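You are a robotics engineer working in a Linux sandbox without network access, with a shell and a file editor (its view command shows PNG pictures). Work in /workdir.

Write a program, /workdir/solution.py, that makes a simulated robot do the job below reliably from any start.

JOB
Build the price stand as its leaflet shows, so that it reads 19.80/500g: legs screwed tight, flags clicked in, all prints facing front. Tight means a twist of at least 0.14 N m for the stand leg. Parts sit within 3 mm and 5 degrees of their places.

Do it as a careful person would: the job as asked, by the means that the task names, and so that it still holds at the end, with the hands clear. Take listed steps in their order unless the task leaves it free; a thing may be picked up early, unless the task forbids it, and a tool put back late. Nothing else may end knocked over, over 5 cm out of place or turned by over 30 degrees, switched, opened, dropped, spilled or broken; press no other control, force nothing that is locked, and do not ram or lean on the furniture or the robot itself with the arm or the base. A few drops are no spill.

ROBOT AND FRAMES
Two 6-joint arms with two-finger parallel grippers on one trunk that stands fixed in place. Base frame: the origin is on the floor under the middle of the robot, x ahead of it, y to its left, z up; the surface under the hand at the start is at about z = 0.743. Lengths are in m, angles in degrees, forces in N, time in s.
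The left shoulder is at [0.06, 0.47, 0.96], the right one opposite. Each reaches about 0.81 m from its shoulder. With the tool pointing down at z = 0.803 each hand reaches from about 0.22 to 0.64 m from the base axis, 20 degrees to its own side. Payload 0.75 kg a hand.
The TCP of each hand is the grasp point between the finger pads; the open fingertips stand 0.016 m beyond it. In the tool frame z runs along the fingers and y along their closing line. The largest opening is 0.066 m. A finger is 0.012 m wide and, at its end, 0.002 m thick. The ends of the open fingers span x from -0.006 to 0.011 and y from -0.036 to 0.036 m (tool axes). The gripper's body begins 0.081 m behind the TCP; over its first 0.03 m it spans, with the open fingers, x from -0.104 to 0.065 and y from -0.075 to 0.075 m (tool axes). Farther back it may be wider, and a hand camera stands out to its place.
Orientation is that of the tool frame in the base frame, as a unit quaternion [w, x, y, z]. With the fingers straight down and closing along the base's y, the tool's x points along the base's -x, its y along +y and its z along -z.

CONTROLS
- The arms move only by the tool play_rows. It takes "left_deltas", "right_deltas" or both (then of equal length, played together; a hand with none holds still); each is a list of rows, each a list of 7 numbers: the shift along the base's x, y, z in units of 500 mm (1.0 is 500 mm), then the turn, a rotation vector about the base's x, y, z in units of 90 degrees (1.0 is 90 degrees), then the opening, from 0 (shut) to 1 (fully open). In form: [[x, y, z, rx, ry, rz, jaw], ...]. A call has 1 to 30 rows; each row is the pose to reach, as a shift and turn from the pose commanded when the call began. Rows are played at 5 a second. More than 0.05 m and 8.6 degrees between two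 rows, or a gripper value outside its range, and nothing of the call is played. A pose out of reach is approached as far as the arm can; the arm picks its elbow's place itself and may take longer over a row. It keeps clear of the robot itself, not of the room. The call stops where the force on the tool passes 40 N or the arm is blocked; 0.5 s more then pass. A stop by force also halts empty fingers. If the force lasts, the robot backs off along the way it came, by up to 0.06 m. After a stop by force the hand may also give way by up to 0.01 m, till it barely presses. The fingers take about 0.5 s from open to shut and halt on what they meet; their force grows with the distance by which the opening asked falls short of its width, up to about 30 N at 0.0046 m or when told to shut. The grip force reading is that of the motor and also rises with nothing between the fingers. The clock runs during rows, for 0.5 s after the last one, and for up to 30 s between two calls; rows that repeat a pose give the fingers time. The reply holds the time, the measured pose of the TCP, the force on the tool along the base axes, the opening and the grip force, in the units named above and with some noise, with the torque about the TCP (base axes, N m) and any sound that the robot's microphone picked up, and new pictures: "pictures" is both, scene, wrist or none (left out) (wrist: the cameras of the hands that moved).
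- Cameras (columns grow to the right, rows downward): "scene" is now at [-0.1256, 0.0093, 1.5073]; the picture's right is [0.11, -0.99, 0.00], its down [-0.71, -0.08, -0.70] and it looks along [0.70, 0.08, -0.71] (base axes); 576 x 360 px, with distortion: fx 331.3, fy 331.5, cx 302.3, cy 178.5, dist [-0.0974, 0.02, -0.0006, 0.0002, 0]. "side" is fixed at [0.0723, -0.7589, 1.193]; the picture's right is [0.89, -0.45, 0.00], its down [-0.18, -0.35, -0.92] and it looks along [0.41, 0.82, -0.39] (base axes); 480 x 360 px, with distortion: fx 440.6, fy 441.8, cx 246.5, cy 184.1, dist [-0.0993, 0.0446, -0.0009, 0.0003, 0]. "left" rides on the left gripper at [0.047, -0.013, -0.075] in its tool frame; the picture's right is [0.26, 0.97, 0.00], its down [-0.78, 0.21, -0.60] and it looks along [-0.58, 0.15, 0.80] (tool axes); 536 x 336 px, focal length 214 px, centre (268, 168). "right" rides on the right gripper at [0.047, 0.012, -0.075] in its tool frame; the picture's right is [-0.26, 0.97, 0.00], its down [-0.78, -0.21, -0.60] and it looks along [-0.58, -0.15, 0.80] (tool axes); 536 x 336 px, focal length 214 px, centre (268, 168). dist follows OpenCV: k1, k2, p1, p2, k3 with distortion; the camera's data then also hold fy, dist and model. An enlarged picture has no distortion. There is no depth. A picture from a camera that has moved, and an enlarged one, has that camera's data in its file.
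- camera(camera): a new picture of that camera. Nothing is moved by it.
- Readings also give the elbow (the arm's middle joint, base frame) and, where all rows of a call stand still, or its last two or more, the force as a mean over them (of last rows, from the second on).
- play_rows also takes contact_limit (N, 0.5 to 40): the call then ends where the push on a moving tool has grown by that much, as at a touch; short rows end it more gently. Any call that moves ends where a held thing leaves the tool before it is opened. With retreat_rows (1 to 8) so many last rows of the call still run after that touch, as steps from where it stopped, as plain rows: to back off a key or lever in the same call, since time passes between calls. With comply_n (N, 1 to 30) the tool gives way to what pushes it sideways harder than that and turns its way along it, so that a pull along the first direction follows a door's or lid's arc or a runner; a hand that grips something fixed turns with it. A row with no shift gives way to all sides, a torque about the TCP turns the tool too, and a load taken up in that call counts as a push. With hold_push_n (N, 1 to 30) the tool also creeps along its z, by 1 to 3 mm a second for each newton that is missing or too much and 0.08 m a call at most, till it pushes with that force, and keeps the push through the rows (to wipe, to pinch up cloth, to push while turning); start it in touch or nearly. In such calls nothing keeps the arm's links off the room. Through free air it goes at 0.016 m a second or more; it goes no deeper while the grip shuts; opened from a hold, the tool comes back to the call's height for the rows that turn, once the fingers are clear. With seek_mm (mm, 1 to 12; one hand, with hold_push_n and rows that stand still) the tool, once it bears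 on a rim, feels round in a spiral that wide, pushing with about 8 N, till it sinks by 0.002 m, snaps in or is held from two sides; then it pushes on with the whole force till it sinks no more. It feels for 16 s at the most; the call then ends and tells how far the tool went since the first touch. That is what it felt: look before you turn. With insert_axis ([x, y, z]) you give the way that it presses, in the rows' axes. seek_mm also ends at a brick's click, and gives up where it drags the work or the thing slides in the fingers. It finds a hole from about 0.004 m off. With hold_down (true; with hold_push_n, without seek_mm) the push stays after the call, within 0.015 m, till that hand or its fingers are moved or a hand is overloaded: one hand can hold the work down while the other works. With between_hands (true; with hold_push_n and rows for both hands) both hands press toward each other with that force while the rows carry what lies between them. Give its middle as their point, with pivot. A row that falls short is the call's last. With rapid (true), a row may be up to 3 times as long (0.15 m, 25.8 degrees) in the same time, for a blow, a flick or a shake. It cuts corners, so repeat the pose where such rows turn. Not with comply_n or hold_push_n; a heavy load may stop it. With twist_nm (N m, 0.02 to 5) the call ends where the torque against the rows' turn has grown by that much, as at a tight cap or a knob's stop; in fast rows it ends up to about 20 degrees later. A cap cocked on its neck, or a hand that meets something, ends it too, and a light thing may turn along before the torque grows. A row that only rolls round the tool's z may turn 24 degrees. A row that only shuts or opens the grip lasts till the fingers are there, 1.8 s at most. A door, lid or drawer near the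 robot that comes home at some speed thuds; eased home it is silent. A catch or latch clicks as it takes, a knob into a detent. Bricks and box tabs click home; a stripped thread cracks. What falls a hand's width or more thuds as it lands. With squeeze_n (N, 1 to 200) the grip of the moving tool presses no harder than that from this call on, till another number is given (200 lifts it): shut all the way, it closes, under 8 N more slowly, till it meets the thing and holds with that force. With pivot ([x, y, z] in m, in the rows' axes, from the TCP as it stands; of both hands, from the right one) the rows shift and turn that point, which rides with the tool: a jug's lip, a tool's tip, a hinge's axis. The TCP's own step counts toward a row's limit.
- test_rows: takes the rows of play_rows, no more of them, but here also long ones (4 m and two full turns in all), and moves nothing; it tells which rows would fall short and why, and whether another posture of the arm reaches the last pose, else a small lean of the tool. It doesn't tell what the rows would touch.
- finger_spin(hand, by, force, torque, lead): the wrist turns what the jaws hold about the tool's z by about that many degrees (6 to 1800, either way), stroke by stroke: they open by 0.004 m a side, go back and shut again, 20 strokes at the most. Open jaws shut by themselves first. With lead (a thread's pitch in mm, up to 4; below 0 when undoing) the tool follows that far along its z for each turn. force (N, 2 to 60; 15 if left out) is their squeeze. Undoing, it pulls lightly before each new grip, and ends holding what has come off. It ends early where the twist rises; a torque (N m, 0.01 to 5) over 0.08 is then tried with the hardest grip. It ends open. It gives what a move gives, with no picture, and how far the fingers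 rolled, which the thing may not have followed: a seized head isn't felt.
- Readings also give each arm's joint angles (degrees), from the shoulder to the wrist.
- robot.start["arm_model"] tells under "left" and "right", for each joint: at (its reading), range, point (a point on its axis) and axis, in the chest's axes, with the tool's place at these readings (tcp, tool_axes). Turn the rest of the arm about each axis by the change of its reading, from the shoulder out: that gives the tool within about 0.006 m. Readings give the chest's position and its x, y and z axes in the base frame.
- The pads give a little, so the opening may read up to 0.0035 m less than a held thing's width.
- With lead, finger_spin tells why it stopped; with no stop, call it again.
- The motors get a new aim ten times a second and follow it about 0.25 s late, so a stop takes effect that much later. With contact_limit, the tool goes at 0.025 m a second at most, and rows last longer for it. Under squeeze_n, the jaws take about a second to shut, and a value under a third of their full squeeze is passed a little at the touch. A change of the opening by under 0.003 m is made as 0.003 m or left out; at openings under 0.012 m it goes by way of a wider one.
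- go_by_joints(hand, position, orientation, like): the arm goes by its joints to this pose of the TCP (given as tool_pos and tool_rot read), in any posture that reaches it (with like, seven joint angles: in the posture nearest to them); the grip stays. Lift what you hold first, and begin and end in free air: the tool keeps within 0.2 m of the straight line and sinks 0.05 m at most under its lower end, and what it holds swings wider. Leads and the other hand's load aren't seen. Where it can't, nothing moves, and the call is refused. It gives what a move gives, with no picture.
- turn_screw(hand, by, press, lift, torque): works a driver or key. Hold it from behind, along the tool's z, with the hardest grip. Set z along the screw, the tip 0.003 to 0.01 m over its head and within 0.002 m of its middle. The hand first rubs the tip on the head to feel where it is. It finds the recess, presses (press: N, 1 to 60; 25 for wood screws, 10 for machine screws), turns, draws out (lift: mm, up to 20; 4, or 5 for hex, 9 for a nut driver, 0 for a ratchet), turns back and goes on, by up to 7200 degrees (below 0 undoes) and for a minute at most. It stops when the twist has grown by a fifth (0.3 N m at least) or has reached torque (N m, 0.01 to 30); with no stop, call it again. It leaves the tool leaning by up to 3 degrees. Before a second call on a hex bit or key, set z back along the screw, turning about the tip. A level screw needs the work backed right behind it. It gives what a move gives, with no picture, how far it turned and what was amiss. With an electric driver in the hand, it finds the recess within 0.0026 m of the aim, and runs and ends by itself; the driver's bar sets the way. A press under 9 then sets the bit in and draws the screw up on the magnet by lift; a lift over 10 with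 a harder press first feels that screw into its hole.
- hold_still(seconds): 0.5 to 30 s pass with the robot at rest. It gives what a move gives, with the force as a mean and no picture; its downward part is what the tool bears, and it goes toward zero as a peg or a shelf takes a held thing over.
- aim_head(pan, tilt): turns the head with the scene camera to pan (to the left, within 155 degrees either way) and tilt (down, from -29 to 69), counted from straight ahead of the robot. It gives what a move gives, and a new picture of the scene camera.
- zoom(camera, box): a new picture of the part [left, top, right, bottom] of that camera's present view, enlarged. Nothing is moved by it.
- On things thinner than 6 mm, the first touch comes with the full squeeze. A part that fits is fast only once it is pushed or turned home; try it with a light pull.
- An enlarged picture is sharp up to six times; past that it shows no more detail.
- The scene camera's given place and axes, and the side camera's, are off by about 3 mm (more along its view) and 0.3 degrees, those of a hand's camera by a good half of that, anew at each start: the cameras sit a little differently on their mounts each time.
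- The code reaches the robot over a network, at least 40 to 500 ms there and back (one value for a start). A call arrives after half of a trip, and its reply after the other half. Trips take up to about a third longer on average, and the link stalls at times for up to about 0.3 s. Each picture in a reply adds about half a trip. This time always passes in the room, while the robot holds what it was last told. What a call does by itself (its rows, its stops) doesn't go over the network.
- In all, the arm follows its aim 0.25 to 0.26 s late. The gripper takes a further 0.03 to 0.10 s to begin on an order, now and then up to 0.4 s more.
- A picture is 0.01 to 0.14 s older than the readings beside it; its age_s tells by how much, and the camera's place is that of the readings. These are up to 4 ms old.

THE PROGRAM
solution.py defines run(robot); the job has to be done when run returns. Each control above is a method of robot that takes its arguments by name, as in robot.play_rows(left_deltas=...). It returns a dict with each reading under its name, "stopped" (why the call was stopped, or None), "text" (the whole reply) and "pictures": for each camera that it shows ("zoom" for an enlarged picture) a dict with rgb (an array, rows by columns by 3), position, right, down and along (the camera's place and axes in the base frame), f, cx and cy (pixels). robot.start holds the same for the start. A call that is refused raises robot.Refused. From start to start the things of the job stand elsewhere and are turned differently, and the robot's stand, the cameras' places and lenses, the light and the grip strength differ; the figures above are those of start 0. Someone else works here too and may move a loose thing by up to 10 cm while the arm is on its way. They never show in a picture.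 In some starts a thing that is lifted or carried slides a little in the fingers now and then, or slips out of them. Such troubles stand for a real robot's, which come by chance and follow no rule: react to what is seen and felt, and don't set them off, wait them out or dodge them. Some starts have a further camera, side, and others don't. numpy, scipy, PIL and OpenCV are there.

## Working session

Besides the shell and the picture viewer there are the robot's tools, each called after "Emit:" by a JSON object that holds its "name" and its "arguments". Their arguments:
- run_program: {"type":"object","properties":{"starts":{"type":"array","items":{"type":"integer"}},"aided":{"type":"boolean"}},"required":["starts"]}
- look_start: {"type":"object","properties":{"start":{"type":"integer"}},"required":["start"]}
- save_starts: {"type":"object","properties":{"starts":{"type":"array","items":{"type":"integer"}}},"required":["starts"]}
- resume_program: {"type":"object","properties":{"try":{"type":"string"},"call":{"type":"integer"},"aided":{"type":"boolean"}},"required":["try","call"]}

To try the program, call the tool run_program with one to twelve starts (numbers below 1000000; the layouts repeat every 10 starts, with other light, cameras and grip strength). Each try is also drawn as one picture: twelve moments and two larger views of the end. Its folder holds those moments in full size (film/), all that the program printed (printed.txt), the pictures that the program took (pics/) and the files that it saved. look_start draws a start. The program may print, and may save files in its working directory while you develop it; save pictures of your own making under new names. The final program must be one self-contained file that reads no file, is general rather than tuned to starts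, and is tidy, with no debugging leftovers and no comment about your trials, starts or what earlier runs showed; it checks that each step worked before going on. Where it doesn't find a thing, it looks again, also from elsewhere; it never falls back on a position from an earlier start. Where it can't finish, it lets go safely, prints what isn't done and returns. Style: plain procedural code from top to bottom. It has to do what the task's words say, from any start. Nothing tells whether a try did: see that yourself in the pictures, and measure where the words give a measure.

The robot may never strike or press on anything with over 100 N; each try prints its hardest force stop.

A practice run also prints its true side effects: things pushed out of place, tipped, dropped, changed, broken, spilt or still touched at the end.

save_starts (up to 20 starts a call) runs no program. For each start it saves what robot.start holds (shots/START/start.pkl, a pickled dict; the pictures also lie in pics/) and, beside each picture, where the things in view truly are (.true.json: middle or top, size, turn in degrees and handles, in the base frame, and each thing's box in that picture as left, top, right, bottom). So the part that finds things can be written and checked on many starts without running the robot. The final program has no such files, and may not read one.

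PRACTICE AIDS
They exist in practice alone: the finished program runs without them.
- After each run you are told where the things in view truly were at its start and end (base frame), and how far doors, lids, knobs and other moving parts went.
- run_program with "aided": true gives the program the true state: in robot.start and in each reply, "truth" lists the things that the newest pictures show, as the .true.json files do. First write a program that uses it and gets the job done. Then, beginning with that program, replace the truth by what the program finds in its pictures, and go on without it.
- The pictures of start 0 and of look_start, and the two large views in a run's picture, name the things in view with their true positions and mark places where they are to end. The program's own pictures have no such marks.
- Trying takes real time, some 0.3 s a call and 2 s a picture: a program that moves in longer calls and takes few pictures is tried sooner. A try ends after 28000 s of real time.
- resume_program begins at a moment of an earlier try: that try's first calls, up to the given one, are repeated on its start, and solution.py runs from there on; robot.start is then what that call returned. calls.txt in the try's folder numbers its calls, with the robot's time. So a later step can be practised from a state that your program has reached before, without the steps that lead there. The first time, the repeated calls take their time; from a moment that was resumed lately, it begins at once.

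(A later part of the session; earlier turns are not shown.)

```bash
cd /workdir && cat src/p1.py src/p2.py
```

```text
"""Builds the price stand of the leaflet so that it reads 19.80/500g.

Lengths are in mm. Poses are 4 x 4 matrices in the frame of the work board: its origin is the
middle of the board's top, x points away from the robot, y to the left and z up.
"""
import cv2
import numpy as np
from scipy.optimize import linear_sum_assignment
from scipy.spatial.transform import Rotation

DEG = np.pi / 180
EX, EY, EZ = np.eye(3)
HANDS = ("left", "right")
OTHER = {"left": "right", "right": "left"}
SIDE = {"left": 1, "right": -1}
rng = np.random.default_rng(0)


# ---------------------------------------------------------------------------- poses

def unit(v):
    return v / np.maximum(np.linalg.norm(v, axis=-1, keepdims=True), 1e-12)


def rot(v):
    v = np.array(v, float)
    return Rotation.from_rotvec(v.reshape(-1, 3)).as_matrix().reshape(v.shape[:-1] + (3, 3))


def rotvec(R):
    return Rotation.from_matrix(R.reshape(-1, 3, 3)).as_rotvec().reshape(R.shape[:-2] + (3,))


def pose(p=(0, 0, 0), R=np.eye(3)):
    p = np.asarray(p, float)
    T = np.zeros(np.broadcast_shapes(p.shape[:-1], R.shape[:-2]) + (4, 4))
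    T[..., :3, :3], T[..., :3, 3], T[..., 3, 3] = R, p, 1
    return T


def turn(axis, angle):
    return pose(R=rot(np.multiply.outer(angle, axis)))


def up(height):
    return pose(np.multiply.outer(height, EZ))


def inv(T):
    R = np.swapaxes(T[..., :3, :3], -1, -2)
    return pose(-(R @ T[..., :3, 3:])[..., 0], R)


def apply(T, points):
    points = np.asarray(points, float)
    shift = T[..., :3, 3] if points.ndim == 1 else T[..., None, :3, 3]
    return points @ np.swapaxes(T[..., :3, :3], -1, -2) + shift


def twist(d, centre=np.zeros(3)):
    """The motion that turns by d[3:] about the centre and shifts by d[:3]."""
    d = np.asarray(d, float)
    return pose(centre + d[..., :3], rot(d[..., 3:])) @ pose(-centre)


def between(A, B, centre):
    """The shift of the centre and the turn that take pose A to pose B."""
    M = B @ inv(A)
    return np.concatenate([apply(M, centre) - centre, rotvec(M[..., :3, :3])], -1)


def adjoint(T):
    R = T[:3, :3]
    return np.block([[R, np.cross(T[:3, 3], R.T).T], [np.zeros((3, 3)), R]])


def angle(R):
    return np.arccos(np.clip((np.trace(R[..., :3, :3], axis1=-2, axis2=-1) - 1) / 2, -1, 1))


# ---------------------------------------------------------------------------- shapes
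# An edge sample is a row of point, tangent and the normals of the two faces that meet there.
# A box is (x0, x1, y0, y1, z0, z1). A lathe is (x, y, [(radius, z), ...]) from the bottom up.

def line(a, b, n1, n2):
    a, b = np.array(a, float), np.array(b, float)
    length = np.linalg.norm(b - a)
    count = max(1, round(length - 1.5))
    part = (0.75 + (np.arange(count) + 0.5) / count * (length - 1.5)) / length
    return np.c_[a + part[:, None] * (b - a), np.tile(np.r_[unit(b - a), n1, n2], (count, 1))]


def arc(centre, radius, start, end, n1, n2):
    """Each normal is given by its outward and its upward part."""
    count = max(2, int(radius * (end - start)))
    a = start + (np.arange(count) + 0.5) / count * (end - start)
    out = np.c_[np.cos(a), np.sin(a), 0 * a]
    return np.c_[centre + radius * out, np.cross(EZ, out),
                 n1[0] * out + n1[1] * EZ, n2[0] * out + n2[1] * EZ]


def rim(x0, x1, y0, y1, z, radius=0, face=1, hole=False):
    r, top = radius, face * EZ
    edges = [line((x, y0 + r, z), (x, y1 - r, z), top, top if hole else s * EX)
             for x, s in ((x0, -1), (x1, 1))]
    edges += [line((x0 + r, y, z), (x1 - r, y, z), top, top if hole else s * EY)
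              for y, s in ((y0, -1), (y1, 1))]
    corners = ((x1 - r, y1 - r), (x0 + r, y1 - r), (x0 + r, y0 + r), (x1 - r, y0 + r))
    if radius > 2:
        edges += [arc(c + (z,), r, k * np.pi / 2, (k + 1) * np.pi / 2, (0, face), (1, 0))
                  for k, c in enumerate(corners)]
    return np.vstack(edges)


def block(x0, x1, y0, y1, z0, z1, radius=0):
    edges = [rim(x0, x1, y0, y1, z1, radius), rim(x0, x1, y0, y1, z0, radius, -1)]
    if radius == 0:
        edges += [line((x, y, z0), (x, y, z1), s * EX, t * EY)
                  for x, s in ((x0, -1), (x1, 1)) for y, t in ((y0, -1), (y1, 1))]
    return np.vstack(edges)


def plate(outline, half):
    """The edges of both faces of an upright plate with this outline in y and z."""
    edges = []
    for a, b in zip(outline, np.roll(outline, -1, 0)):
        out = unit(np.array([0, b[1] - a[1], a[0] - b[0]]))
        edges += [line((s * half, *a), (s * half, *b), s * EX, out) for s in (-1, 1)]
    return np.vstack(edges)


def make_shape(edges, boxes, lathes=(), colour=None):
    """Boxes hold the whole part, for collisions; cores lie inside it and hide its own edges."""
    edges, boxes = list(edges), [np.array(b, float) for b in boxes]
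    cores = [b + np.tile([0.8, -0.8], 3) for b in boxes]
    for x, y, profile in lathes:
        profile = np.array(profile, float)
        steps = np.diff(np.r_[[(0, profile[0, 1])], profile, [(0, profile[-1, 1])]], axis=0)
        normals = unit(steps[:, ::-1] * (1, -1))
        for (r, z), n1, n2 in zip(profile, normals, normals[1:]):
            bend = n1[0] * n2[1] - n1[1] * n2[0]
            if bend < 0:
                n1 = n2 = (1, 0)
            if abs(bend) > 0.3:
                edges.append(arc((x, y, z), r, 0, 2 * np.pi, n1, n2))
        for (r0, z0), (r1, z1) in zip(profile, profile[1:]):
            if z1 > z0:
                r, c = max(r0, r1), 0.7 * min(r0, r1)
                boxes.append(np.array([x - r, x + r, y - r, y + r, z0, z1]))
                cores.append(np.array([x - c, x + c, y - c, y + c, z0, z1 - 0.5]))
    boxes = np.array(boxes)
    low, high = boxes[:, ::2].min(0), boxes[:, 1::2].max(0)
    corners = np.array([(x, y, z) for x in (low[0], high[0]) for y in (low[1], high[1])
                        for z in (low[2], high[2])])
    return dict(edges=np.vstack(edges), boxes=boxes, cores=np.array(cores), lathes=lathes,
                colour=colour, corners=corners, centre=(low + high) / 2,
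                radius=float(np.linalg.norm(high - low) / 2))


def limbs(lathes, eye):
    """The outlines of turned parts as they are seen from the eye."""
    edges = [np.zeros((0, 12))]
    for x, y, profile in lathes:
        bearing, distance = np.arctan2(eye[1] - y, eye[0] - x), np.hypot(eye[0] - x, eye[1] - y)
        for (r0, z0), (r1, z1) in zip(profile, profile[1:]):
            if r0 == r1 and distance > 2 * r0:
                for a in bearing + np.array([-1, 1]) * np.arccos(r0 / distance):
                    out = np.array([np.cos(a), np.sin(a), 0])
                    foot = (x, y, 0) + r0 * out
                    edges.append(line(foot + z0 * EZ, foot + z1 * EZ, unit(eye - foot), out))
    return np.vstack(edges)


MAT_TOP, TABLE_TOP = -8.0, -11.0
FOOT_TOP, STUD_TOP, STUD_Y = 12.0, 24.0, 80.0
LEG_SHOULDER, LEG_TOP = 50.0, 63.0
RAIL_TOP, POCKET_DEPTH, SLOT_DEPTH, PIN_LENGTH = 34.0, 14.2, 14.2, 12.0
POCKET_X, SLOT_X, HOLE_Y = -9.55, 10.35, 136.0
POCKETS = {"yuan": (102, 30), "one": (68, 30), "nine": (34, 30), "point": (7, 16),
           "eight": (-20, 30), "zero": (-54, 30), "weight": (-95, 44)}
RACK_SLOTS = [(x, y) for x in range(-116, 117, 58) for y in (-225, 225)]


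def board_shape():
    fixtures = [((-135, 136, y - 29, y + 29, 0, 11.8), 2) for y in (-225.4, 225.4)]
    fixtures += [((-140, -110, y - 15, y + 15, 0, 16), 4) for y in (-60, 60)]
    fixtures += [((129.5, 150.5, -105, 105, 0, 17.8), 3)]
    edges = [rim(-160, 160, -260, 260, 0, 12), rim(-170, 230, -290, 290, MAT_TOP, 16)]
    edges += [block(*box, radius) for box, radius in fixtures]
    edges += [rim(x - 6, x + 6, y - 16, y + 16, 11.8, hole=True) for x, y in RACK_SLOTS]
    slabs = [(-160, 160, -260, 260, -40, 0), (-170, 230, -290, 290, -40, MAT_TOP)]
    return make_shape(edges, slabs + [box for box, _ in fixtures])


def foot_shape():
    stud = [(4, FOOT_TOP), (4, STUD_TOP - 1), (3, STUD_TOP)]
    return make_shape([block(-42.5, 42.5, -110, 110, 0, 11.4, 15)],
                      [(-42.5, 42.5, -100, 100, 0, FOOT_TOP), (-33, 33, -110, 110, 0, FOOT_TOP)],
                      [(0, y, stud) for y in (-STUD_Y, STUD_Y)], "dark")


def leg_shape():
    profile = [(14, 0), (14, 16), (9, 20), (9, LEG_SHOULDER), (5, LEG_SHOULDER),
               (5, LEG_TOP - 2), (3.5, LEG_TOP)]
    return make_shape([], [], [(0, 0, profile)], "steel")


def rail_shape():
    box = (-19, 19, -150, 150, 0, RAIL_TOP)
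    edges = [block(*box, 2), rim(SLOT_X - 2.75, SLOT_X + 2.75, -95.7, 95.7, RAIL_TOP, hole=True)]
    edges += [rim(POCKET_X - 5.35, POCKET_X + 5.35, y - w / 2 - 0.4, y + w / 2 + 0.4, RAIL_TOP,
                  hole=True) for y, w in POCKETS.values()]
    edges += [arc((0, y, RAIL_TOP), 4.76, 0, 2 * np.pi, (0, 1), (0, 1)) for y in (-HOLE_Y, HOLE_Y)]
    return make_shape(edges, [box], colour="dark")


def box_shape(box, colour):
    return make_shape([block(*box)], [box], colour=colour)


def flag_shape(radii, colour):
    a = np.arange(len(radii)) * 2 * np.pi / len(radii)
    outline = np.c_[np.cos(a), np.sin(a)] * np.array(radii)[:, None] + (0, 112)
    r = max(radii)
    head = [(-2.5, 2.5, -r * w, r * w, 112 - r * h, 112 + r * h)
            for w, h in ((1, 0.45), (0.8, 0.8), (0.45, 1))]
    stem = [(3.5, -PIN_LENGTH), (4.5, 1.5 - PIN_LENGTH), (4.5, 0), (7, 0), (7, 42), (3, 46),
            (3, 112 - r)]
    shape = make_shape([plate(outline, 2.5)], head, [(0, 0, stem)], colour)
    shape["cores"][:3] = (-1.7, 1.7, -15, 15, 97, 127)
    return shape


SHAPES = {
    "board": board_shape(), "foot": foot_shape(), "leg": leg_shape(), "rail": rail_shape(),
    "card": box_shape((-2.5, 2.5, -95, 95, 0, 125), "red"),
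    "star": flag_shape([31, 23] * 12, "orange"), "round": flag_shape([28] * 40, "green"),
    **{f"tile{w}": box_shape((-5, 5, -w / 2, w / 2, -28, 28), "yellow") for w in (16, 30, 44)},
}
# The rest of the workplace: table, leaflets, the tray side, and the bin with its walls and sign.
SURROUNDINGS = np.array([(-215, 600, -900, 900, -80, TABLE_TOP), (420, 600, -900, 900, -40, 900),
                         (255, 600, -275, 900, -40, 330), (250, 600, -900, -510, -40, 330),
                         (-150, 600, 345, 900, -40, 60), (-165, 55, 320, 900, -40, 9),
                         (-150, 160, -900, -322, -40, 7), (-135, 5, -900, -345, -40, 86),
                         (59, 69, -900, -331, -40, 48), (100, 108, -900, -329, -40, 100),
                         (137, 149, -900, -376, -40, 166), (-200, 600, -900, -590, -40, 90)], float)
# The robot's own deck with the margin that the arms keep from it, in the base frame.
DECK = np.array([(-300, 184, -630, 630, 600, 845)], float)


# ---------------------------------------------------------------------------- the arms

CHAIN = (((0, 0, 0), EZ), ((0, 0, 0), EY), ((59.55, 0, 300), EY), ((0, 0, 300), EZ),
         ((0, 0, 0), EY), ((0, 0, 0), EZ))
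HAND_LENGTH, FULL_OPENING = 199.7, 66.0
FINGERTIP = np.array([2.25, 0, 16])
JOINT_RANGE = np.radians([(-170, 170), (-100, 66), (14, 170), (-150, 150), (10, 121), (-170, 170)])


def shoulder(hand):
    return np.array([60, 470 * SIDE[hand], 960.0])


def joint_signs(hand):
    return np.array([-SIDE[hand], 1, 1, -SIDE[hand], 1, -SIDE[hand]])


def links(hand, q):
    """The frames of the six links and of the tool, in the robot's base frame."""
    q = q * joint_signs(hand)
    frames = [pose(shoulder(hand))]
    for j, (shift, axis) in enumerate(CHAIN):
        frames.append(frames[-1] @ pose(shift, rot(np.multiply.outer(q[..., j], axis))))
    return frames[1:] + [frames[-1] @ up(HAND_LENGTH)]


def jacobian(hand, frames):
    axes = np.array([T[:3, :3] @ axis for T, (_, axis) in zip(frames, CHAIN)])
    axes *= joint_signs(hand)[:, None]
    return np.c_[np.cross([T[:3, 3] for T in frames[:6]], axes), axes].T


def joints_for(hand, T):
    """The joint angles for tool poses in the base frame; nan where the wrist is out of reach."""
    wrist = T[..., :3, 3] - HAND_LENGTH * T[..., :3, 2] - shoulder(hand)
    out, height = np.hypot(wrist[..., 0], wrist[..., 1]), wrist[..., 2]
    upper, crank = np.hypot(59.55, 300), np.arctan2(59.55, 300)
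    cosine = (out ** 2 + height ** 2 - upper ** 2 - 300 ** 2) / (600 * upper)
    bend = np.arccos(np.clip(cosine, -1, 1))
    waist = np.arctan2(wrist[..., 1], wrist[..., 0])
    lift = np.arctan2(out, height) - np.arctan2(300 * np.sin(bend), upper + 300 * np.cos(bend))
    M = inv(turn(EZ, waist) @ turn(EY, lift + bend)) @ T
    q = np.stack([waist, lift - crank, bend + crank, np.arctan2(M[..., 1, 2], M[..., 0, 2]),
                  np.arccos(np.clip(M[..., 2, 2], -1, 1)),
                  np.arctan2(M[..., 2, 1], -M[..., 2, 0])], -1)
    return np.where(np.abs(cosine)[..., None] < 1, q * joint_signs(hand), np.nan)


def joint_room(q):
    """How far the joints stay inside their working range; negative if they do not."""
    room = np.minimum(q - JOINT_RANGE[:, 0], JOINT_RANGE[:, 1] - q).min(-1)
    return np.nan_to_num(room, nan=-1)


def joint_torques(hand, frames, forces):
    """The torques (N m) from forces, each given as the last joint before it, point and force."""
    J = jacobian(hand, frames)
    return sum((np.arange(6) <= last) * (np.r_[force, np.cross(point, force)] @ J)
               for last, point, force in forces) / 1000


def weight_torques(hand, frames):
    top, elbow, wrist = (T[:3, 3] for T in frames[1:4])
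    return joint_torques(hand, frames, [(1, (top + elbow) / 2, -7.84 * EZ),
                                        (2, (elbow + wrist) / 2, -7.35 * EZ),
                                        (5, apply(frames[5], (-8, 0, 85)), -7.35 * EZ)])


def finger_balls():
    """Balls (x, y, z, radius) that fill one finger; y counts outward from its grip."""
    levels = (16.3, 0, -31, -47, -75)
    spans = ((-2.5, -8.3, -19.2, -28, -20), (7, 10.7, 17, 26, 20),
             (0.5, 2, 5.3, 6.3, 7.5), (3, 11, 24, 27, 27))
    balls = []
    for z in (14.9, 11.7, 7.5, 2.5, -4, -11, -19, -28, -38, -50, -64):
        x0, x1, y0, y1 = (np.interp(-z, np.negative(levels), span) for span in spans)
        r = (y1 - y0) / 2
        for x in np.linspace(x0 + r, x1 - r, int((x1 - x0) / (2.2 * r)) + 1):
            balls.append((x, y0 + r, z, r))
    return np.array(balls)


FINGER_BALLS = finger_balls()
PALM_BALLS = np.array([(x, y, -85.5, 15) for x in (-8, 5) for y in np.linspace(-63, 63, 8)]
                      + [(x, y, z, 15) for x, z in ((-97, -111), (-78, -119)) for y in (-11, 11)]
                      + [(-28, 0, -92, 16), (-15, 0, -115, 32), (-53, 0, -125, 20),
                         (0, 0, -150, 37), (0, 0, -195, 42)], float)


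def hand_balls(hand, opening):
    finger = FINGER_BALLS + (0, opening / 2, 0, 0)
    camera = [(52, -12 * SIDE[hand], -81, 19), (30, -6 * SIDE[hand], -86, 12)]
    return np.vstack([finger, finger * (1, -1, 1, 1), PALM_BALLS, camera])


def arm_balls(frames, balls):
    """The middles and radii of the balls on the tool and of those along the arm."""
< truncated lines 348-586 >
..., eye, boxes, balls=None, grow=0.0):
    """Tells for each point whether a box or a ball lies between it and the eye."""
    rays = eye - points
    length = np.linalg.norm(rays, axis=1)
    rays /= length[:, None]
    out = np.zeros(len(points), bool)

    def passes(middles, radii):
        along = rays @ middles.T - (rays * points).sum(1)[:, None]
        reach = np.clip(along, 0, length[:, None])
        square = (middles ** 2).sum(1) - 2 * points @ middles.T + (points ** 2).sum(1)[:, None]
        return square - reach * (2 * along - reach) < radii ** 2

    if boxes:
        poses, halves = np.array([T for T, _ in boxes]), np.array([h for _, h in boxes]) + grow
        i, j = np.nonzero(passes(inv(poses)[:, :3, 3], np.linalg.norm(halves, axis=1)))
        start = np.einsum("nij,nj->ni", poses[j, :3, :3], points[i]) + poses[j, :3, 3]
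        way = np.einsum("nij,nj->ni", poses[j, :3, :3], rays[i]) + 1e-12
        mid, span = -start / way, halves[j] / np.abs(way)
        enter, leave = (mid - span).max(1), (mid + span).min(1)
        out[i[np.maximum(enter, 0.3) < np.minimum(leave, length[i])]] = True
    if balls is not None:
        middles, radii = balls
        away = np.linalg.norm(middles - eye, axis=1) > radii + 15
        out |= passes(middles[away], 1.1 * radii[away] + 1.2).any(1)
    return out


# ---------------------------------------------------------------------------- pictures

def project(view, points):
    """Pixel places and depths of points in a view without distortion."""
    c = apply(inv(view["T"]), points)
    depth = np.maximum(c[..., 2:], 1)
    return view["f"] * c[..., :2] / depth + (view["cx"] - 0.5, view["cy"] - 0.5), depth[..., 0]


def pixels_per_mm(view, point):
    return view["f"] / np.linalg.norm(view["T"][:3, 3] - point, axis=-1)


def in_frame(view, pixels, border=4):
    size = np.array(view["rgb"].shape[1::-1])
    return ((pixels > border) & (pixels < size - 1 - border)).all(-1)


def lens_pixels(camera, points):
    """Where points lie in the camera's own whole picture."""
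    lens = state["lens"][camera]
    c = apply(inv(where(camera)), points)
    xy = np.clip(c[:, :2] / np.maximum(c[:, 2:], 1), -1.5, 1.5)
    k1, k2 = lens.get("dist", (0, 0))[:2]
    r2 = (xy ** 2).sum(1, keepdims=True)
    return lens["f"] * xy * (1 + k1 * r2 + k2 * r2 ** 2) + (lens["cx"], lens["cy"])


def snap(camera, box):
    reply = state["robot"].zoom(camera=camera.split()[0], box=[int(b) for b in box])
    return make_view(camera, reply["pictures"]["zoom"])


def make_view(camera, picture):
    view = {key: picture[key] for key in ("rgb", "f", "cx", "cy")}
    tones = cv2.GaussianBlur(np.sqrt(view["rgb"].astype(np.float32) + 4), (0, 0), 0.7)
    view.update(camera=camera, T=where(camera), tones=tones, balls=robot_balls(), fields={})
    return view


def box_round(camera, points, most=6.0, border=6):
    """The part of a camera's picture that holds the points, enlarged at most so many times."""
    size = np.array(state["lens"][camera]["rgb"].shape[1::-1])
    pixels = np.clip(lens_pixels(camera, points), 0, size)
    low, high = pixels.min(0) - border, pixels.max(0) + border
    half = size / 2 * np.clip(((high - low) / size).max(), 1 / most, 1)
    centre = np.clip((low + high) / 2, half, size - half)
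    return np.round(np.r_[centre - half, centre + half])


def sample(image, pixels, border=cv2.BORDER_REPLICATE):
    flat = pixels.reshape(-1, 2).astype(np.float32)
    rows = np.pad(flat, ((0, 256 - len(flat) % 256), (0, 0))).reshape(-1, 256, 2)
    values = cv2.remap(image, rows, None, cv2.INTER_LINEAR, borderMode=border)
    return values.reshape((-1,) + image.shape[2:])[:len(flat)].reshape(pixels.shape[:-1] + image.shape[2:])


def edge_field(view, blur):
    """How strongly and in which direction each pixel lies on an edge, spread by a blur."""
    fields = view["fields"]
    if not fields:
        smooth = cv2.GaussianBlur(view["tones"], (0, 0), 0.6)
        gx, gy = (cv2.Sobel(smooth, cv2.CV_32F, *d) / 8 for d in ((1, 0), (0, 1)))
        xx, yy, xy = (gx * gx).sum(2), (gy * gy).sum(2), (gx * gy).sum(2)
        power, bearing = xx + yy, np.arctan2(2 * xy, xx - yy) / 2
        pixels = np.indices(power.shape, np.float32)[::-1].transpose(1, 2, 0)
        across = np.dstack([np.cos(bearing), np.sin(bearing)])
        crest = power >= np.maximum(sample(power, pixels + across), sample(power, pixels - across))
        fields[0] = np.dstack([xx - yy, 2 * xy]) * (crest / (power + 0.15 ** 2))[..., None]
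    if blur not in fields:
        field = 2.5 * blur * cv2.GaussianBlur(fields[0], (0, 0), blur)
        fields[blur] = field / np.maximum(np.hypot(field[..., :1], field[..., 1:]), 1)
    return fields[blur]


def edge_agreement(view, pixels, tangents, blur):
    field = sample(edge_field(view, blur), pixels, cv2.BORDER_CONSTANT)
    tx, ty = tangents[..., 0], tangents[..., 1]
    return field[..., 0] * (ty * ty - tx * tx) - field[..., 1] * 2 * tx * ty


def seen_edges(view, shape, T, boxes, most=320, balls=True):
    """The edge samples of a shape at pose T that the view shows, in the board's frame."""
    eye = apply(inv(T), view["T"][:3, 3])
    edges = np.vstack([shape["edges"], limbs(shape["lathes"], eye)])
    toward = unit(eye - edges[:, :3])
    facing = np.einsum("nij,nj->ni", edges[:, 6:].reshape(-1, 2, 3), toward)
    edges = edges[(facing.max(1) > 0.08) & (np.abs((toward * edges[:, 3:6]).sum(1)) < 0.95)]
    edges = np.c_[apply(T, edges[:, :3]),
                  (edges[:, 3:].reshape(-1, 3) @ T[:3, :3].T).reshape(-1, 9)]
    pixels, depth = project(view, edges[:, :3])
    keep = in_frame(view, pixels) & (depth > 15)
    edges, pixels = edges[keep], pixels[keep]
    if len(edges) > 1:
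        run = np.cumsum(np.minimum(np.linalg.norm(np.diff(pixels, axis=0), axis=1), 6))
        edges = edges[np.unique(run // max(2.5, run[-1] / most / 1.5), return_index=True)[1]]
    eye = view["T"][:3, 3]
    edges = edges[~hidden(edges[:, :3], eye, placed_boxes(T, shape["cores"]))]
    return edges[~hidden(edges[:, :3], eye, boxes, view["balls"] if balls else None, 0.2)]


def edge_lines(view, edges, centre):
    """Pixels and outward normals of edge samples, and how the pixels move with a twist."""
    points, R = edges[:, :3], view["T"][:3, :3]
    pixels, depth = project(view, points)
    slope = (pixels + 0.5 - (view["cx"], view["cy"])) / view["f"]
    G = (R.T[:2] - slope[:, :, None] * R[:, 2]) * (view["f"] / depth)[:, None, None]
    tangents = unit(np.einsum("nij,nj->ni", G, edges[:, 3:6]))
    normals = tangents[:, ::-1] * (1, -1)
    outward = np.einsum("ni,nij,nj->n", normals, G, edges[:, 6:9] + edges[:, 9:])
    normals *= np.where(outward < 0, -1, 1)[:, None]
    return pixels, normals, np.concatenate([G, np.cross((points - centre)[:, None], G)], 2)


def nearest_edges(view, pixels, normals, spread):
    """How far along each normal the likeliest edge lies, and its strength."""
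    steps = np.arange(-int(2 * spread) - 3, int(2 * spread) + 4)
    across = pixels[:, None] + steps[:, None] * normals[:, None]
    along = (normals[:, ::-1] * (1, -1))[:, None]
    tones = sum(sample(view["tones"], across + k * along) for k in (-1.5, 0, 1.5)) / 3
    slope = np.linalg.norm(tones[:, 2:] - tones[:, :-2], axis=2) / 2
    a, b, c = slope[:, :-2], slope[:, 1:-1], slope[:, 2:]
    steps = steps[2:-2]
    score = ((b >= a) & (b > c) & (b > 0.06)) * np.sqrt(np.minimum(b, 1))
    score = score * np.exp(-0.5 * (steps / spread) ** 2)
    best = (np.arange(len(pixels)), score.argmax(1))
    a, b, c = a[best], b[best], c[best]
    shift = steps[best[1]] + 0.5 * (a - c) / np.minimum(a - 2 * b + c, -1e-6)
    return np.where(score[best] > 0, shift, 9), np.where(score[best] > 0, b, 0)


def search(score, mean, cov, rounds=6, count=500):
    """Narrows a cloud of guesses down to the best; score also gets the cloud's covariance."""
    weights = np.linspace(1, 0.1, 20) ** 2
    for k in range(rounds):
        values, axes = np.linalg.eigh(cov)
        noise = rng.standard_normal((count * (3 if k == 0 else 1), len(mean)))
        guesses = mean + (noise * np.sqrt(np.maximum(values, 0))) @ axes.T
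        best = guesses[np.argsort(-score(guesses, cov))[:20]]
        mean, cov = weights @ best / weights.sum(), np.cov(best.T) + 0.1 * cov
    return mean


def pixel_spread(J, cov):
    return np.sqrt(np.median(np.einsum("nij,jk,nik->n", J, cov, J)))


def fit_edges(views, shape, T, centre, prior, boxes, balls=True):
    """Moves a shape from pose T onto its edges in the views, within a prior about the centre."""
    def edges_at(d):
        found = [(v, seen_edges(v, shape, twist(d, centre) @ T, boxes, balls=balls)) for v in views]
        return [(v, edges) for v, edges in found if len(edges) >= 8]

    def lines_at(d):
        M = twist(d, centre) @ inv(twist(listed, centre))
        return [(v, *edge_lines(v, np.c_[apply(M, e[:, :3]), e[:, 3:]], centre + d[:3]))
                for v, e in shown]

    def score(guesses, cov):
        total = 0
        for view, pixels, normals, J in lines:
            k = slice(None, None, 1 + len(pixels) * len(lines) // 260)
            blur = float(np.clip(2 ** round(np.log2(pixel_spread(J, cov) / 6 + 0.01)), 1, 8))
            moved = pixels[k] + (J[k] @ (guesses - d).T).transpose(2, 0, 1)
            total = total + edge_agreement(view, moved, normals[k, ::-1] * (1, -1), blur).mean(1)
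        return total / len(lines) - 0.002 * (guesses @ stiffness * guesses).sum(1)

    d = listed = np.zeros(6)
    stiffness = np.linalg.inv(prior + np.diag((1e-3 * LOOSE) ** 2))
    shown = edges_at(d)
    if sum(len(edges) for _, edges in shown) < 20:
        return None
    lines = lines_at(d)
    spread = max(pixel_spread(J, prior) for *_, J in lines)
    for share in (1, 0.3):
        if spread * share > 2.5:
            d = listed = search(score, d, prior * share ** 2)
            shown = edges_at(d)
            if not shown:
                return None
            lines = lines_at(d)
    for reach in (3, 2, 1.5, 1.2, 1.2)[0 if spread > 1.5 else 2:]:
        rows, shifts, strengths = [], [], []
        for view, pixels, normals, J in lines_at(d):
            shift, strength = nearest_edges(view, pixels, normals, reach)
            rows.append(np.c_[np.einsum("ni,nij->nj", normals, J), np.ones(len(J))])
            shifts.append(shift)
            strengths.append(strength)
        J, shift, strength = np.vstack(rows), np.hstack(shifts), np.hstack(strengths)
        trust = np.minimum(strength / 0.4, 1) * min(2.0, 120 * len(rows) / len(J))
        step = np.zeros(7)
        for _ in range(3):
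            weights = trust / (1 + ((shift - J @ step) / (0.6 * reach)) ** 2)
            H, g = (J.T * weights) @ J, (J.T * weights) @ shift
            H[6, 6] += 1 / 0.35 ** 2
            info, pull = H[:6, :6] - np.outer(H[6, :6], H[6, :6]) / H[6, 6], g[:6] - H[6, :6] * g[6] / H[6, 6]
            step[:6] = np.linalg.solve(info + stiffness, pull - stiffness @ d)
            step[6] = (g[6] - H[6, :6] @ step[:6]) / H[6, 6]
        d = d + step[:6]
    close = (np.abs(shift - J @ step) < 1.2) & (strength > 0)
    K = J[:, :3]
    few = np.eye(3) * (K ** 2).sum() * (0.01 + 3 / len(K))
    weakest = np.linalg.eigvals(np.linalg.solve(K.T @ K + few, K[close].T @ K[close] + few)).real.min()
    fine = max(0.08, 0.2 / pixels_per_mm(views[0], centre))
    floor = np.diag(np.repeat([fine, 1.25 * fine / min(shape["radius"], 150)], 3) ** 2)
    soften = np.linalg.inv(np.eye(6) + info @ floor)
    return dict(T=twist(d, centre) @ T, info=soften @ info, pull=soften @ (pull - info @ step[:6]),
                support=float(min(close.mean(), weakest + 0.1)), count=len(close), surprise=d @ stiffness @ d)


def track(view, name):
    """Fits a part to a view, more freely if it seems to have shifted. None if it hardly shows."""
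    camera, shape, boxes = view["camera"], shape_of(name), screens(name)
    view["T"], T, centre = where(camera), where(name), middle(name)
    prior = doubt(name, camera, centre)
    fit = fit_edges([view], shape, T, centre, prior, boxes)
    if fit is None:
        return None
    if held(name):
        grip = where(parent_of(name)) @ pose(FINGERTIP - 4 * EZ)
        shifts = [(LOOSE * (2, 1, 2, 2, 3, 2), grip), (LOOSE * (5, 1, 5, 3, 12, 3), grip)]
    elif name == "board":
        shifts = [(LOOSE * (2, 2, 0, 0, 0, 0.7), pose(centre))] * (fit["support"] < 0.6)
    else:
        shifts = [(LOOSE * (3, 3, 0.3, 0.3, 0.3, 3), pose(centre))]
        shifts += [(LOOSE * (2, 2, 2, 5, 5, 5), pose(centre))] * (shape["radius"] < 120)
    for spread, axes in shifts:
        if fit["support"] < 0.75 or fit["surprise"] > 20:
            M = adjoint(pose(-centre) @ axes) * spread
            again = fit_edges([view], shape, T, centre, prior + M @ M.T, boxes)
            if again and again["support"] > 0.72 and again["surprise"] < 20 and (
                    again["support"] > fit["support"] + 0.15 or fit["surprise"] > 20):
                loosen("base" if name == "board" else name, spread, axes)
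                fit = again
                break
    if fit["support"] > 0.55 and fit["surprise"] < 30:
        if fit["support"] > 0.7:
            read_tile(view, name, fit["T"])
        absorb(name, camera, centre, inv(view["T"]) @ fit["T"], fit["info"], fit["pull"])
        view["T"] = where(camera)
    return fit


def track_all(view, last=None):
    """Fits the board and all parts that a view shows, from the largest to the one of interest."""
    fits = {}
    for name in sorted(filter(known, parts), key=lambda n: (n == last, -shape_of(n)["radius"])):
        pixels, depth = project(view, corners(name))
        size = view["rgb"].shape[1::-1]
        if depth.max() > 20 and (pixels.max(0) > 0).all() and (pixels.min(0) < size).all():
            fits[name] = track(view, name)
    return {name: fit["support"] for name, fit in fits.items() if fit}


def finger_shape(opening):
    outline = (((7.26, 4.31, 16.82), (15.53, 21.38, -23.51)),
               ((-2.27, 0.61, 15.77), (-19.16, 5.3, -31)),
               ((6.99, 0.51, 16.36), (-2.49, 0.48, 15.89)))
    edges = [line(*((np.array(ends) + (0, opening / 2, 0)) * (1, s, 1)), -EZ, out * (1, s, 1))
             for s in (-1, 1) for ends, out in zip(outline, (EY, -EY, 2 * EZ))]
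    return make_shape(edges, [(0, 2, 0, 2, -100, -98)])


def calibrate_mount(hand):
    """Finds how the hand's camera sits, from the outlines of the open fingers."""
    camera, shape = hand + " camera", finger_shape(arms[hand]["opening"])
    for _ in range(2):
        points = apply(where(hand), shape["edges"][:, :3])
        view = snap(camera, box_round(camera, points))
        T = where(hand)
        fit = fit_edges([view], shape, T, T[:3, 3], doubt(hand, camera, T[:3, 3]), [], False)
        if fit and fit["support"] > 0.6:
            absorb(hand, camera, T[:3, 3], inv(view["T"]) @ fit["T"], fit["info"], fit["pull"])
            return fit
    return None
```

```bash
cd /workdir && sed -n 344,352p src/p1.py; sed -n 1,240p src/p2.py
```

```text
def arm_balls(frames, balls):
    """The middles and radii of the balls on the tool and of those along the arm."""
    top, elbow, wrist = (T[..., None, :3, 3] for T in frames[1:4])
    along = np.linspace(0, 1, 7)[:-1, None]
    middles = [apply(frames[6], balls[:, :3]), elbow + along * (wrist - elbow),
               top + along * (elbow - top)]
    return np.concatenate(middles, -2), np.r_[balls[:, 3], [48] * 6, [55] * 6]


# ---------------------------------------------------------------------------- what is known
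# One Kalman filter holds all uncertain poses as a tree: the robot's base, the errors of its
# joints and cameras, and each part, which hangs on the board, on another part or on a hand.

NODE_LIMIT = 36
FLEX = np.array([0, 0, -0.08, -0.3, -0.3, -0.3]) * DEG
SLACK = np.array([0.5, 0.5, 0.5, 0.12 * DEG, 0.12 * DEG, 0.12 * DEG])
RESTING = np.array([1, 1, 0.03, 0.03 * DEG, 0.03 * DEG, DEG])
LOOSE = np.array([1, 1, 1, DEG, DEG, DEG])
state = {}
nodes = {}
parts = {}
arms = {}


def add_node(name, parent, T):
    drop_node(name)
    first = min(set(range(0, 6 * NODE_LIMIT, 6)) - {n["at"].start for n in nodes.values()})
    nodes[name] = dict(parent=parent, T=T, at=slice(first, first + 6))


def drop_node(name):
    if name in nodes:
        at = nodes.pop(name)["at"]
        state["cov"][at] = state["cov"][:, at] = 0


def frame(name):
    """The pose of a node, and how it moves with the errors in the filter."""
    if name == "board":
        return np.eye(4), np.zeros((6, 6 * NODE_LIMIT))
    node = nodes[name]
    T, A = frame(node["parent"])
    if "arm" in node:
        frames = links(node["arm"], arms[node["arm"]]["bent"] + node["T"])
        A[:, node["at"]] = adjoint(T) @ jacobian(node["arm"], frames)
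        return T @ frames[6], A
    T = T @ node["T"]
    A[:, node["at"]] = adjoint(T)
    return T, A


def where(name):
    return frame(name)[0]


def shape_of(name):
    return SHAPES[parts[name]["kind"]]


def middle(name):
    return apply(where(name), shape_of(name)["centre"])


def corners(name):
    return apply(where(name), shape_of(name)["corners"])


def loosen(name, spread, axes=None):
    """Adds doubt about a node, along and about the given axes, or else those of the board."""
    axes = pose(middle(name)) if axes is None else axes
    M, at = adjoint(inv(where(name)) @ axes), nodes[name]["at"]
    state["cov"][at, at] += (M * np.square(spread)) @ M.T


def put_part(name, kind, T, spread, parent="board", axes=None):
    add_node(name, parent, inv(where(parent)) @ T)
    parts.setdefault(name, {}).update(kind=kind, lost=False)
    loosen(name, spread, axes)


def drop_part(name):
    for child in [n for n in nodes if parent_of(n) == name]:
        hang(child, "board")
    drop_node(name)
    parts.pop(name, None)


def known(name):
    """Tells whether a part has been found, and neither it nor what it sits on is lost."""
    if name == "board" or name in HANDS:
        return True
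    return name in parts and not parts[name]["lost"] and known(parent_of(name))


def parent_of(name):
    return nodes[name]["parent"] if name in nodes else None


def held(name):
    return parent_of(name) in HANDS


def hang(name, parent):
    """Lets a part move with another node from now on."""
    (T, A), (P, B), at = frame(name), frame(parent), nodes[name]["at"]
    M = np.eye(6 * NODE_LIMIT)
    M[at] = adjoint(inv(T)) @ (A - B)
    state["cov"] = M @ state["cov"] @ M.T
    nodes[name].update(parent=parent, T=inv(P) @ T)


def relative(name, other, centre):
    (T, A), (C, B) = frame(name), frame(other)
    return T, C, adjoint(pose(-centre)) @ (A - B)


def doubt(name, other, centre):
    A = relative(name, other, centre)[2]
    return A @ state["cov"] @ A.T


def absorb(name, other, centre, seen, info, pull=np.zeros(6)):
    """Takes in a measurement of one node's pose in the frame of another."""
    moved = np.zeros(6 * NODE_LIMIT)
    for _ in range(2):
        T, C, A = relative(name, other, centre)
        spread = state["cov"] @ A.T
        gain = spread @ np.linalg.inv(np.eye(6) + info @ A @ spread)
        step = gain @ (pull + info @ (between(T, C @ seen, centre) + A @ moved)) - moved
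        moved += step
        for node in nodes.values():
            d = step[node["at"]]
            node["T"] = node["T"] + d if "arm" in node else node["T"] @ twist(d)
    cov = state["cov"] - gain @ info @ spread.T
    state["cov"] = (cov + cov.T) / 2


def note_joints(hand, q):
    """Takes new joint readings; what was learnt about the hand's slack fades as it moves."""
    arm, frames = arms[hand], links(hand, q)
    if "q" in arm:
        moved = np.abs(q - arm["q"]).max() / DEG
        keep = np.exp(-moved / 12) * (1 - 0.2 * min(moved / 0.2, 1))
        node, cov = nodes[hand], state["cov"]
        node["T"] = twist(keep * between(np.eye(4), node["T"], np.zeros(3)))
        cov[node["at"]] *= keep
        cov[:, node["at"]] *= keep
        cov[node["at"], node["at"]] += np.diag((1 - keep ** 2) * SLACK ** 2)
        at = nodes[hand + " joints"]["at"]
        cov[at, at] += np.eye(6) * moved * (0.002 * DEG) ** 2
    arm.update(q=q, bent=q + FLEX * weight_torques(hand, frames))


def read_pose(reply, hand):
    R = Rotation.from_quat(np.roll(reply[hand + "_tool_rot"], -1)).as_matrix()
    return pose(1000 * np.array(reply[hand + "_tool_pos"]), R)


def note(reply):
    """Takes in the readings of a reply; tool pose and joint angles together are the finest."""
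    state["reply"] = reply
    state["snaps"] += reply.get("text", "").count("snap")
    for hand in HANDS:
        q = np.radians(np.delete(reply[hand + "_joint angles"], 2))
        frames, T = links(hand, q), read_pose(reply, hand)
        weights = 0.0006 / np.repeat([0.12, 0.0007], 3)
        J = weights[:, None] * adjoint(pose(-T[:3, 3])) @ jacobian(hand, frames)
        miss = weights * between(frames[6], T, T[:3, 3])
        note_joints(hand, q + np.linalg.solve(J.T @ J + np.eye(6), J.T @ miss))
        arms[hand]["opening"] = 1000 * reply[hand + "_gripper_width"]
    return reply


def camera_pose(picture):
    R = Rotation.from_matrix(np.c_[picture["right"], picture["down"], picture["along"]])
    return pose(1000 * np.array(picture["position"]), R.as_matrix())


def begin(robot):
    """Sets the filter up from the first readings, with the board's place still open."""
    for table in (state, nodes, parts, arms):
        table.clear()
    state.update(robot=robot, cov=np.zeros((6 * NODE_LIMIT,) * 2), lens={}, snaps=0, knocks=0)
    parts["board"] = dict(kind="board", lost=False)
    add_node("base", "board", np.eye(4))
    for hand in HANDS:
        arms[hand] = dict(jaw=FULL_OPENING, held=None, command=None, bias=np.zeros(6), drag=np.zeros(6))
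    note(robot.start)
    for hand in HANDS:
        picture, camera = robot.start["pictures"][hand], hand + " camera"
        state["lens"][camera] = picture
        add_node(hand + " joints", "base", np.zeros(6))
        nodes[hand + " joints"]["arm"] = hand
        at = nodes[hand + " joints"]["at"]
        state["cov"][at, at] = np.diag(np.radians([0.8, 0.5, 0.5, 2, 2, 2.5]) ** 2)
        add_node(hand, hand + " joints", np.eye(4))
        loosen(hand, SLACK, where(hand))
        add_node(camera, hand, inv(read_pose(robot.start, hand)) @ camera_pose(picture))
        loosen(camera, LOOSE * np.repeat([2.5, 0.25], 3), where(camera))


def note_fixed_camera(name, picture):
    state["lens"][name] = picture
    add_node(name, "base", camera_pose(picture))
    loosen(name, LOOSE * np.array([3.5, 3.5, 6, 0.35, 0.35, 0.35]), where(name))


# ---------------------------------------------------------------------------- solids

def placed_boxes(T, boxes):
    """Boxes as their inverse poses and half sizes."""
    low, high = boxes[:, ::2], boxes[:, 1::2]
    return list(zip(inv(T @ pose((low + high) / 2)), (high - low) / 2))


def solids(without=()):
    return [box for name in parts if name not in without
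            for box in placed_boxes(where(name), shape_of(name)["boxes"])]


def screens(name=None):
    """The solids that may hide a part from a camera."""
    return solids([other for other in parts if other == name or not known(other)])


def true_links(hand, q):
    base = where("base")
    return [base @ T for T in links(hand, q + joint_error(hand))]


def joint_error(hand):
    return nodes[hand + " joints"]["T"] + arms[hand]["bent"] - arms[hand]["q"]


def robot_balls(hands=HANDS):
    both = [arm_balls(true_links(h, arms[h]["q"]), hand_balls(h, arms[h]["opening"]))
            for h in hands]
    return np.vstack([middles for middles, _ in both]), np.hstack([radii for _, radii in both])


def hidden(points, eye, boxes, balls=None, grow=0.0):
    """Tells for each point whether a box or a ball lies between it and the eye."""
    rays = eye - points
    length = np.linalg.norm(rays, axis=1)
    rays /= length[:, None]
    out = np.zeros(len(points), bool)
```

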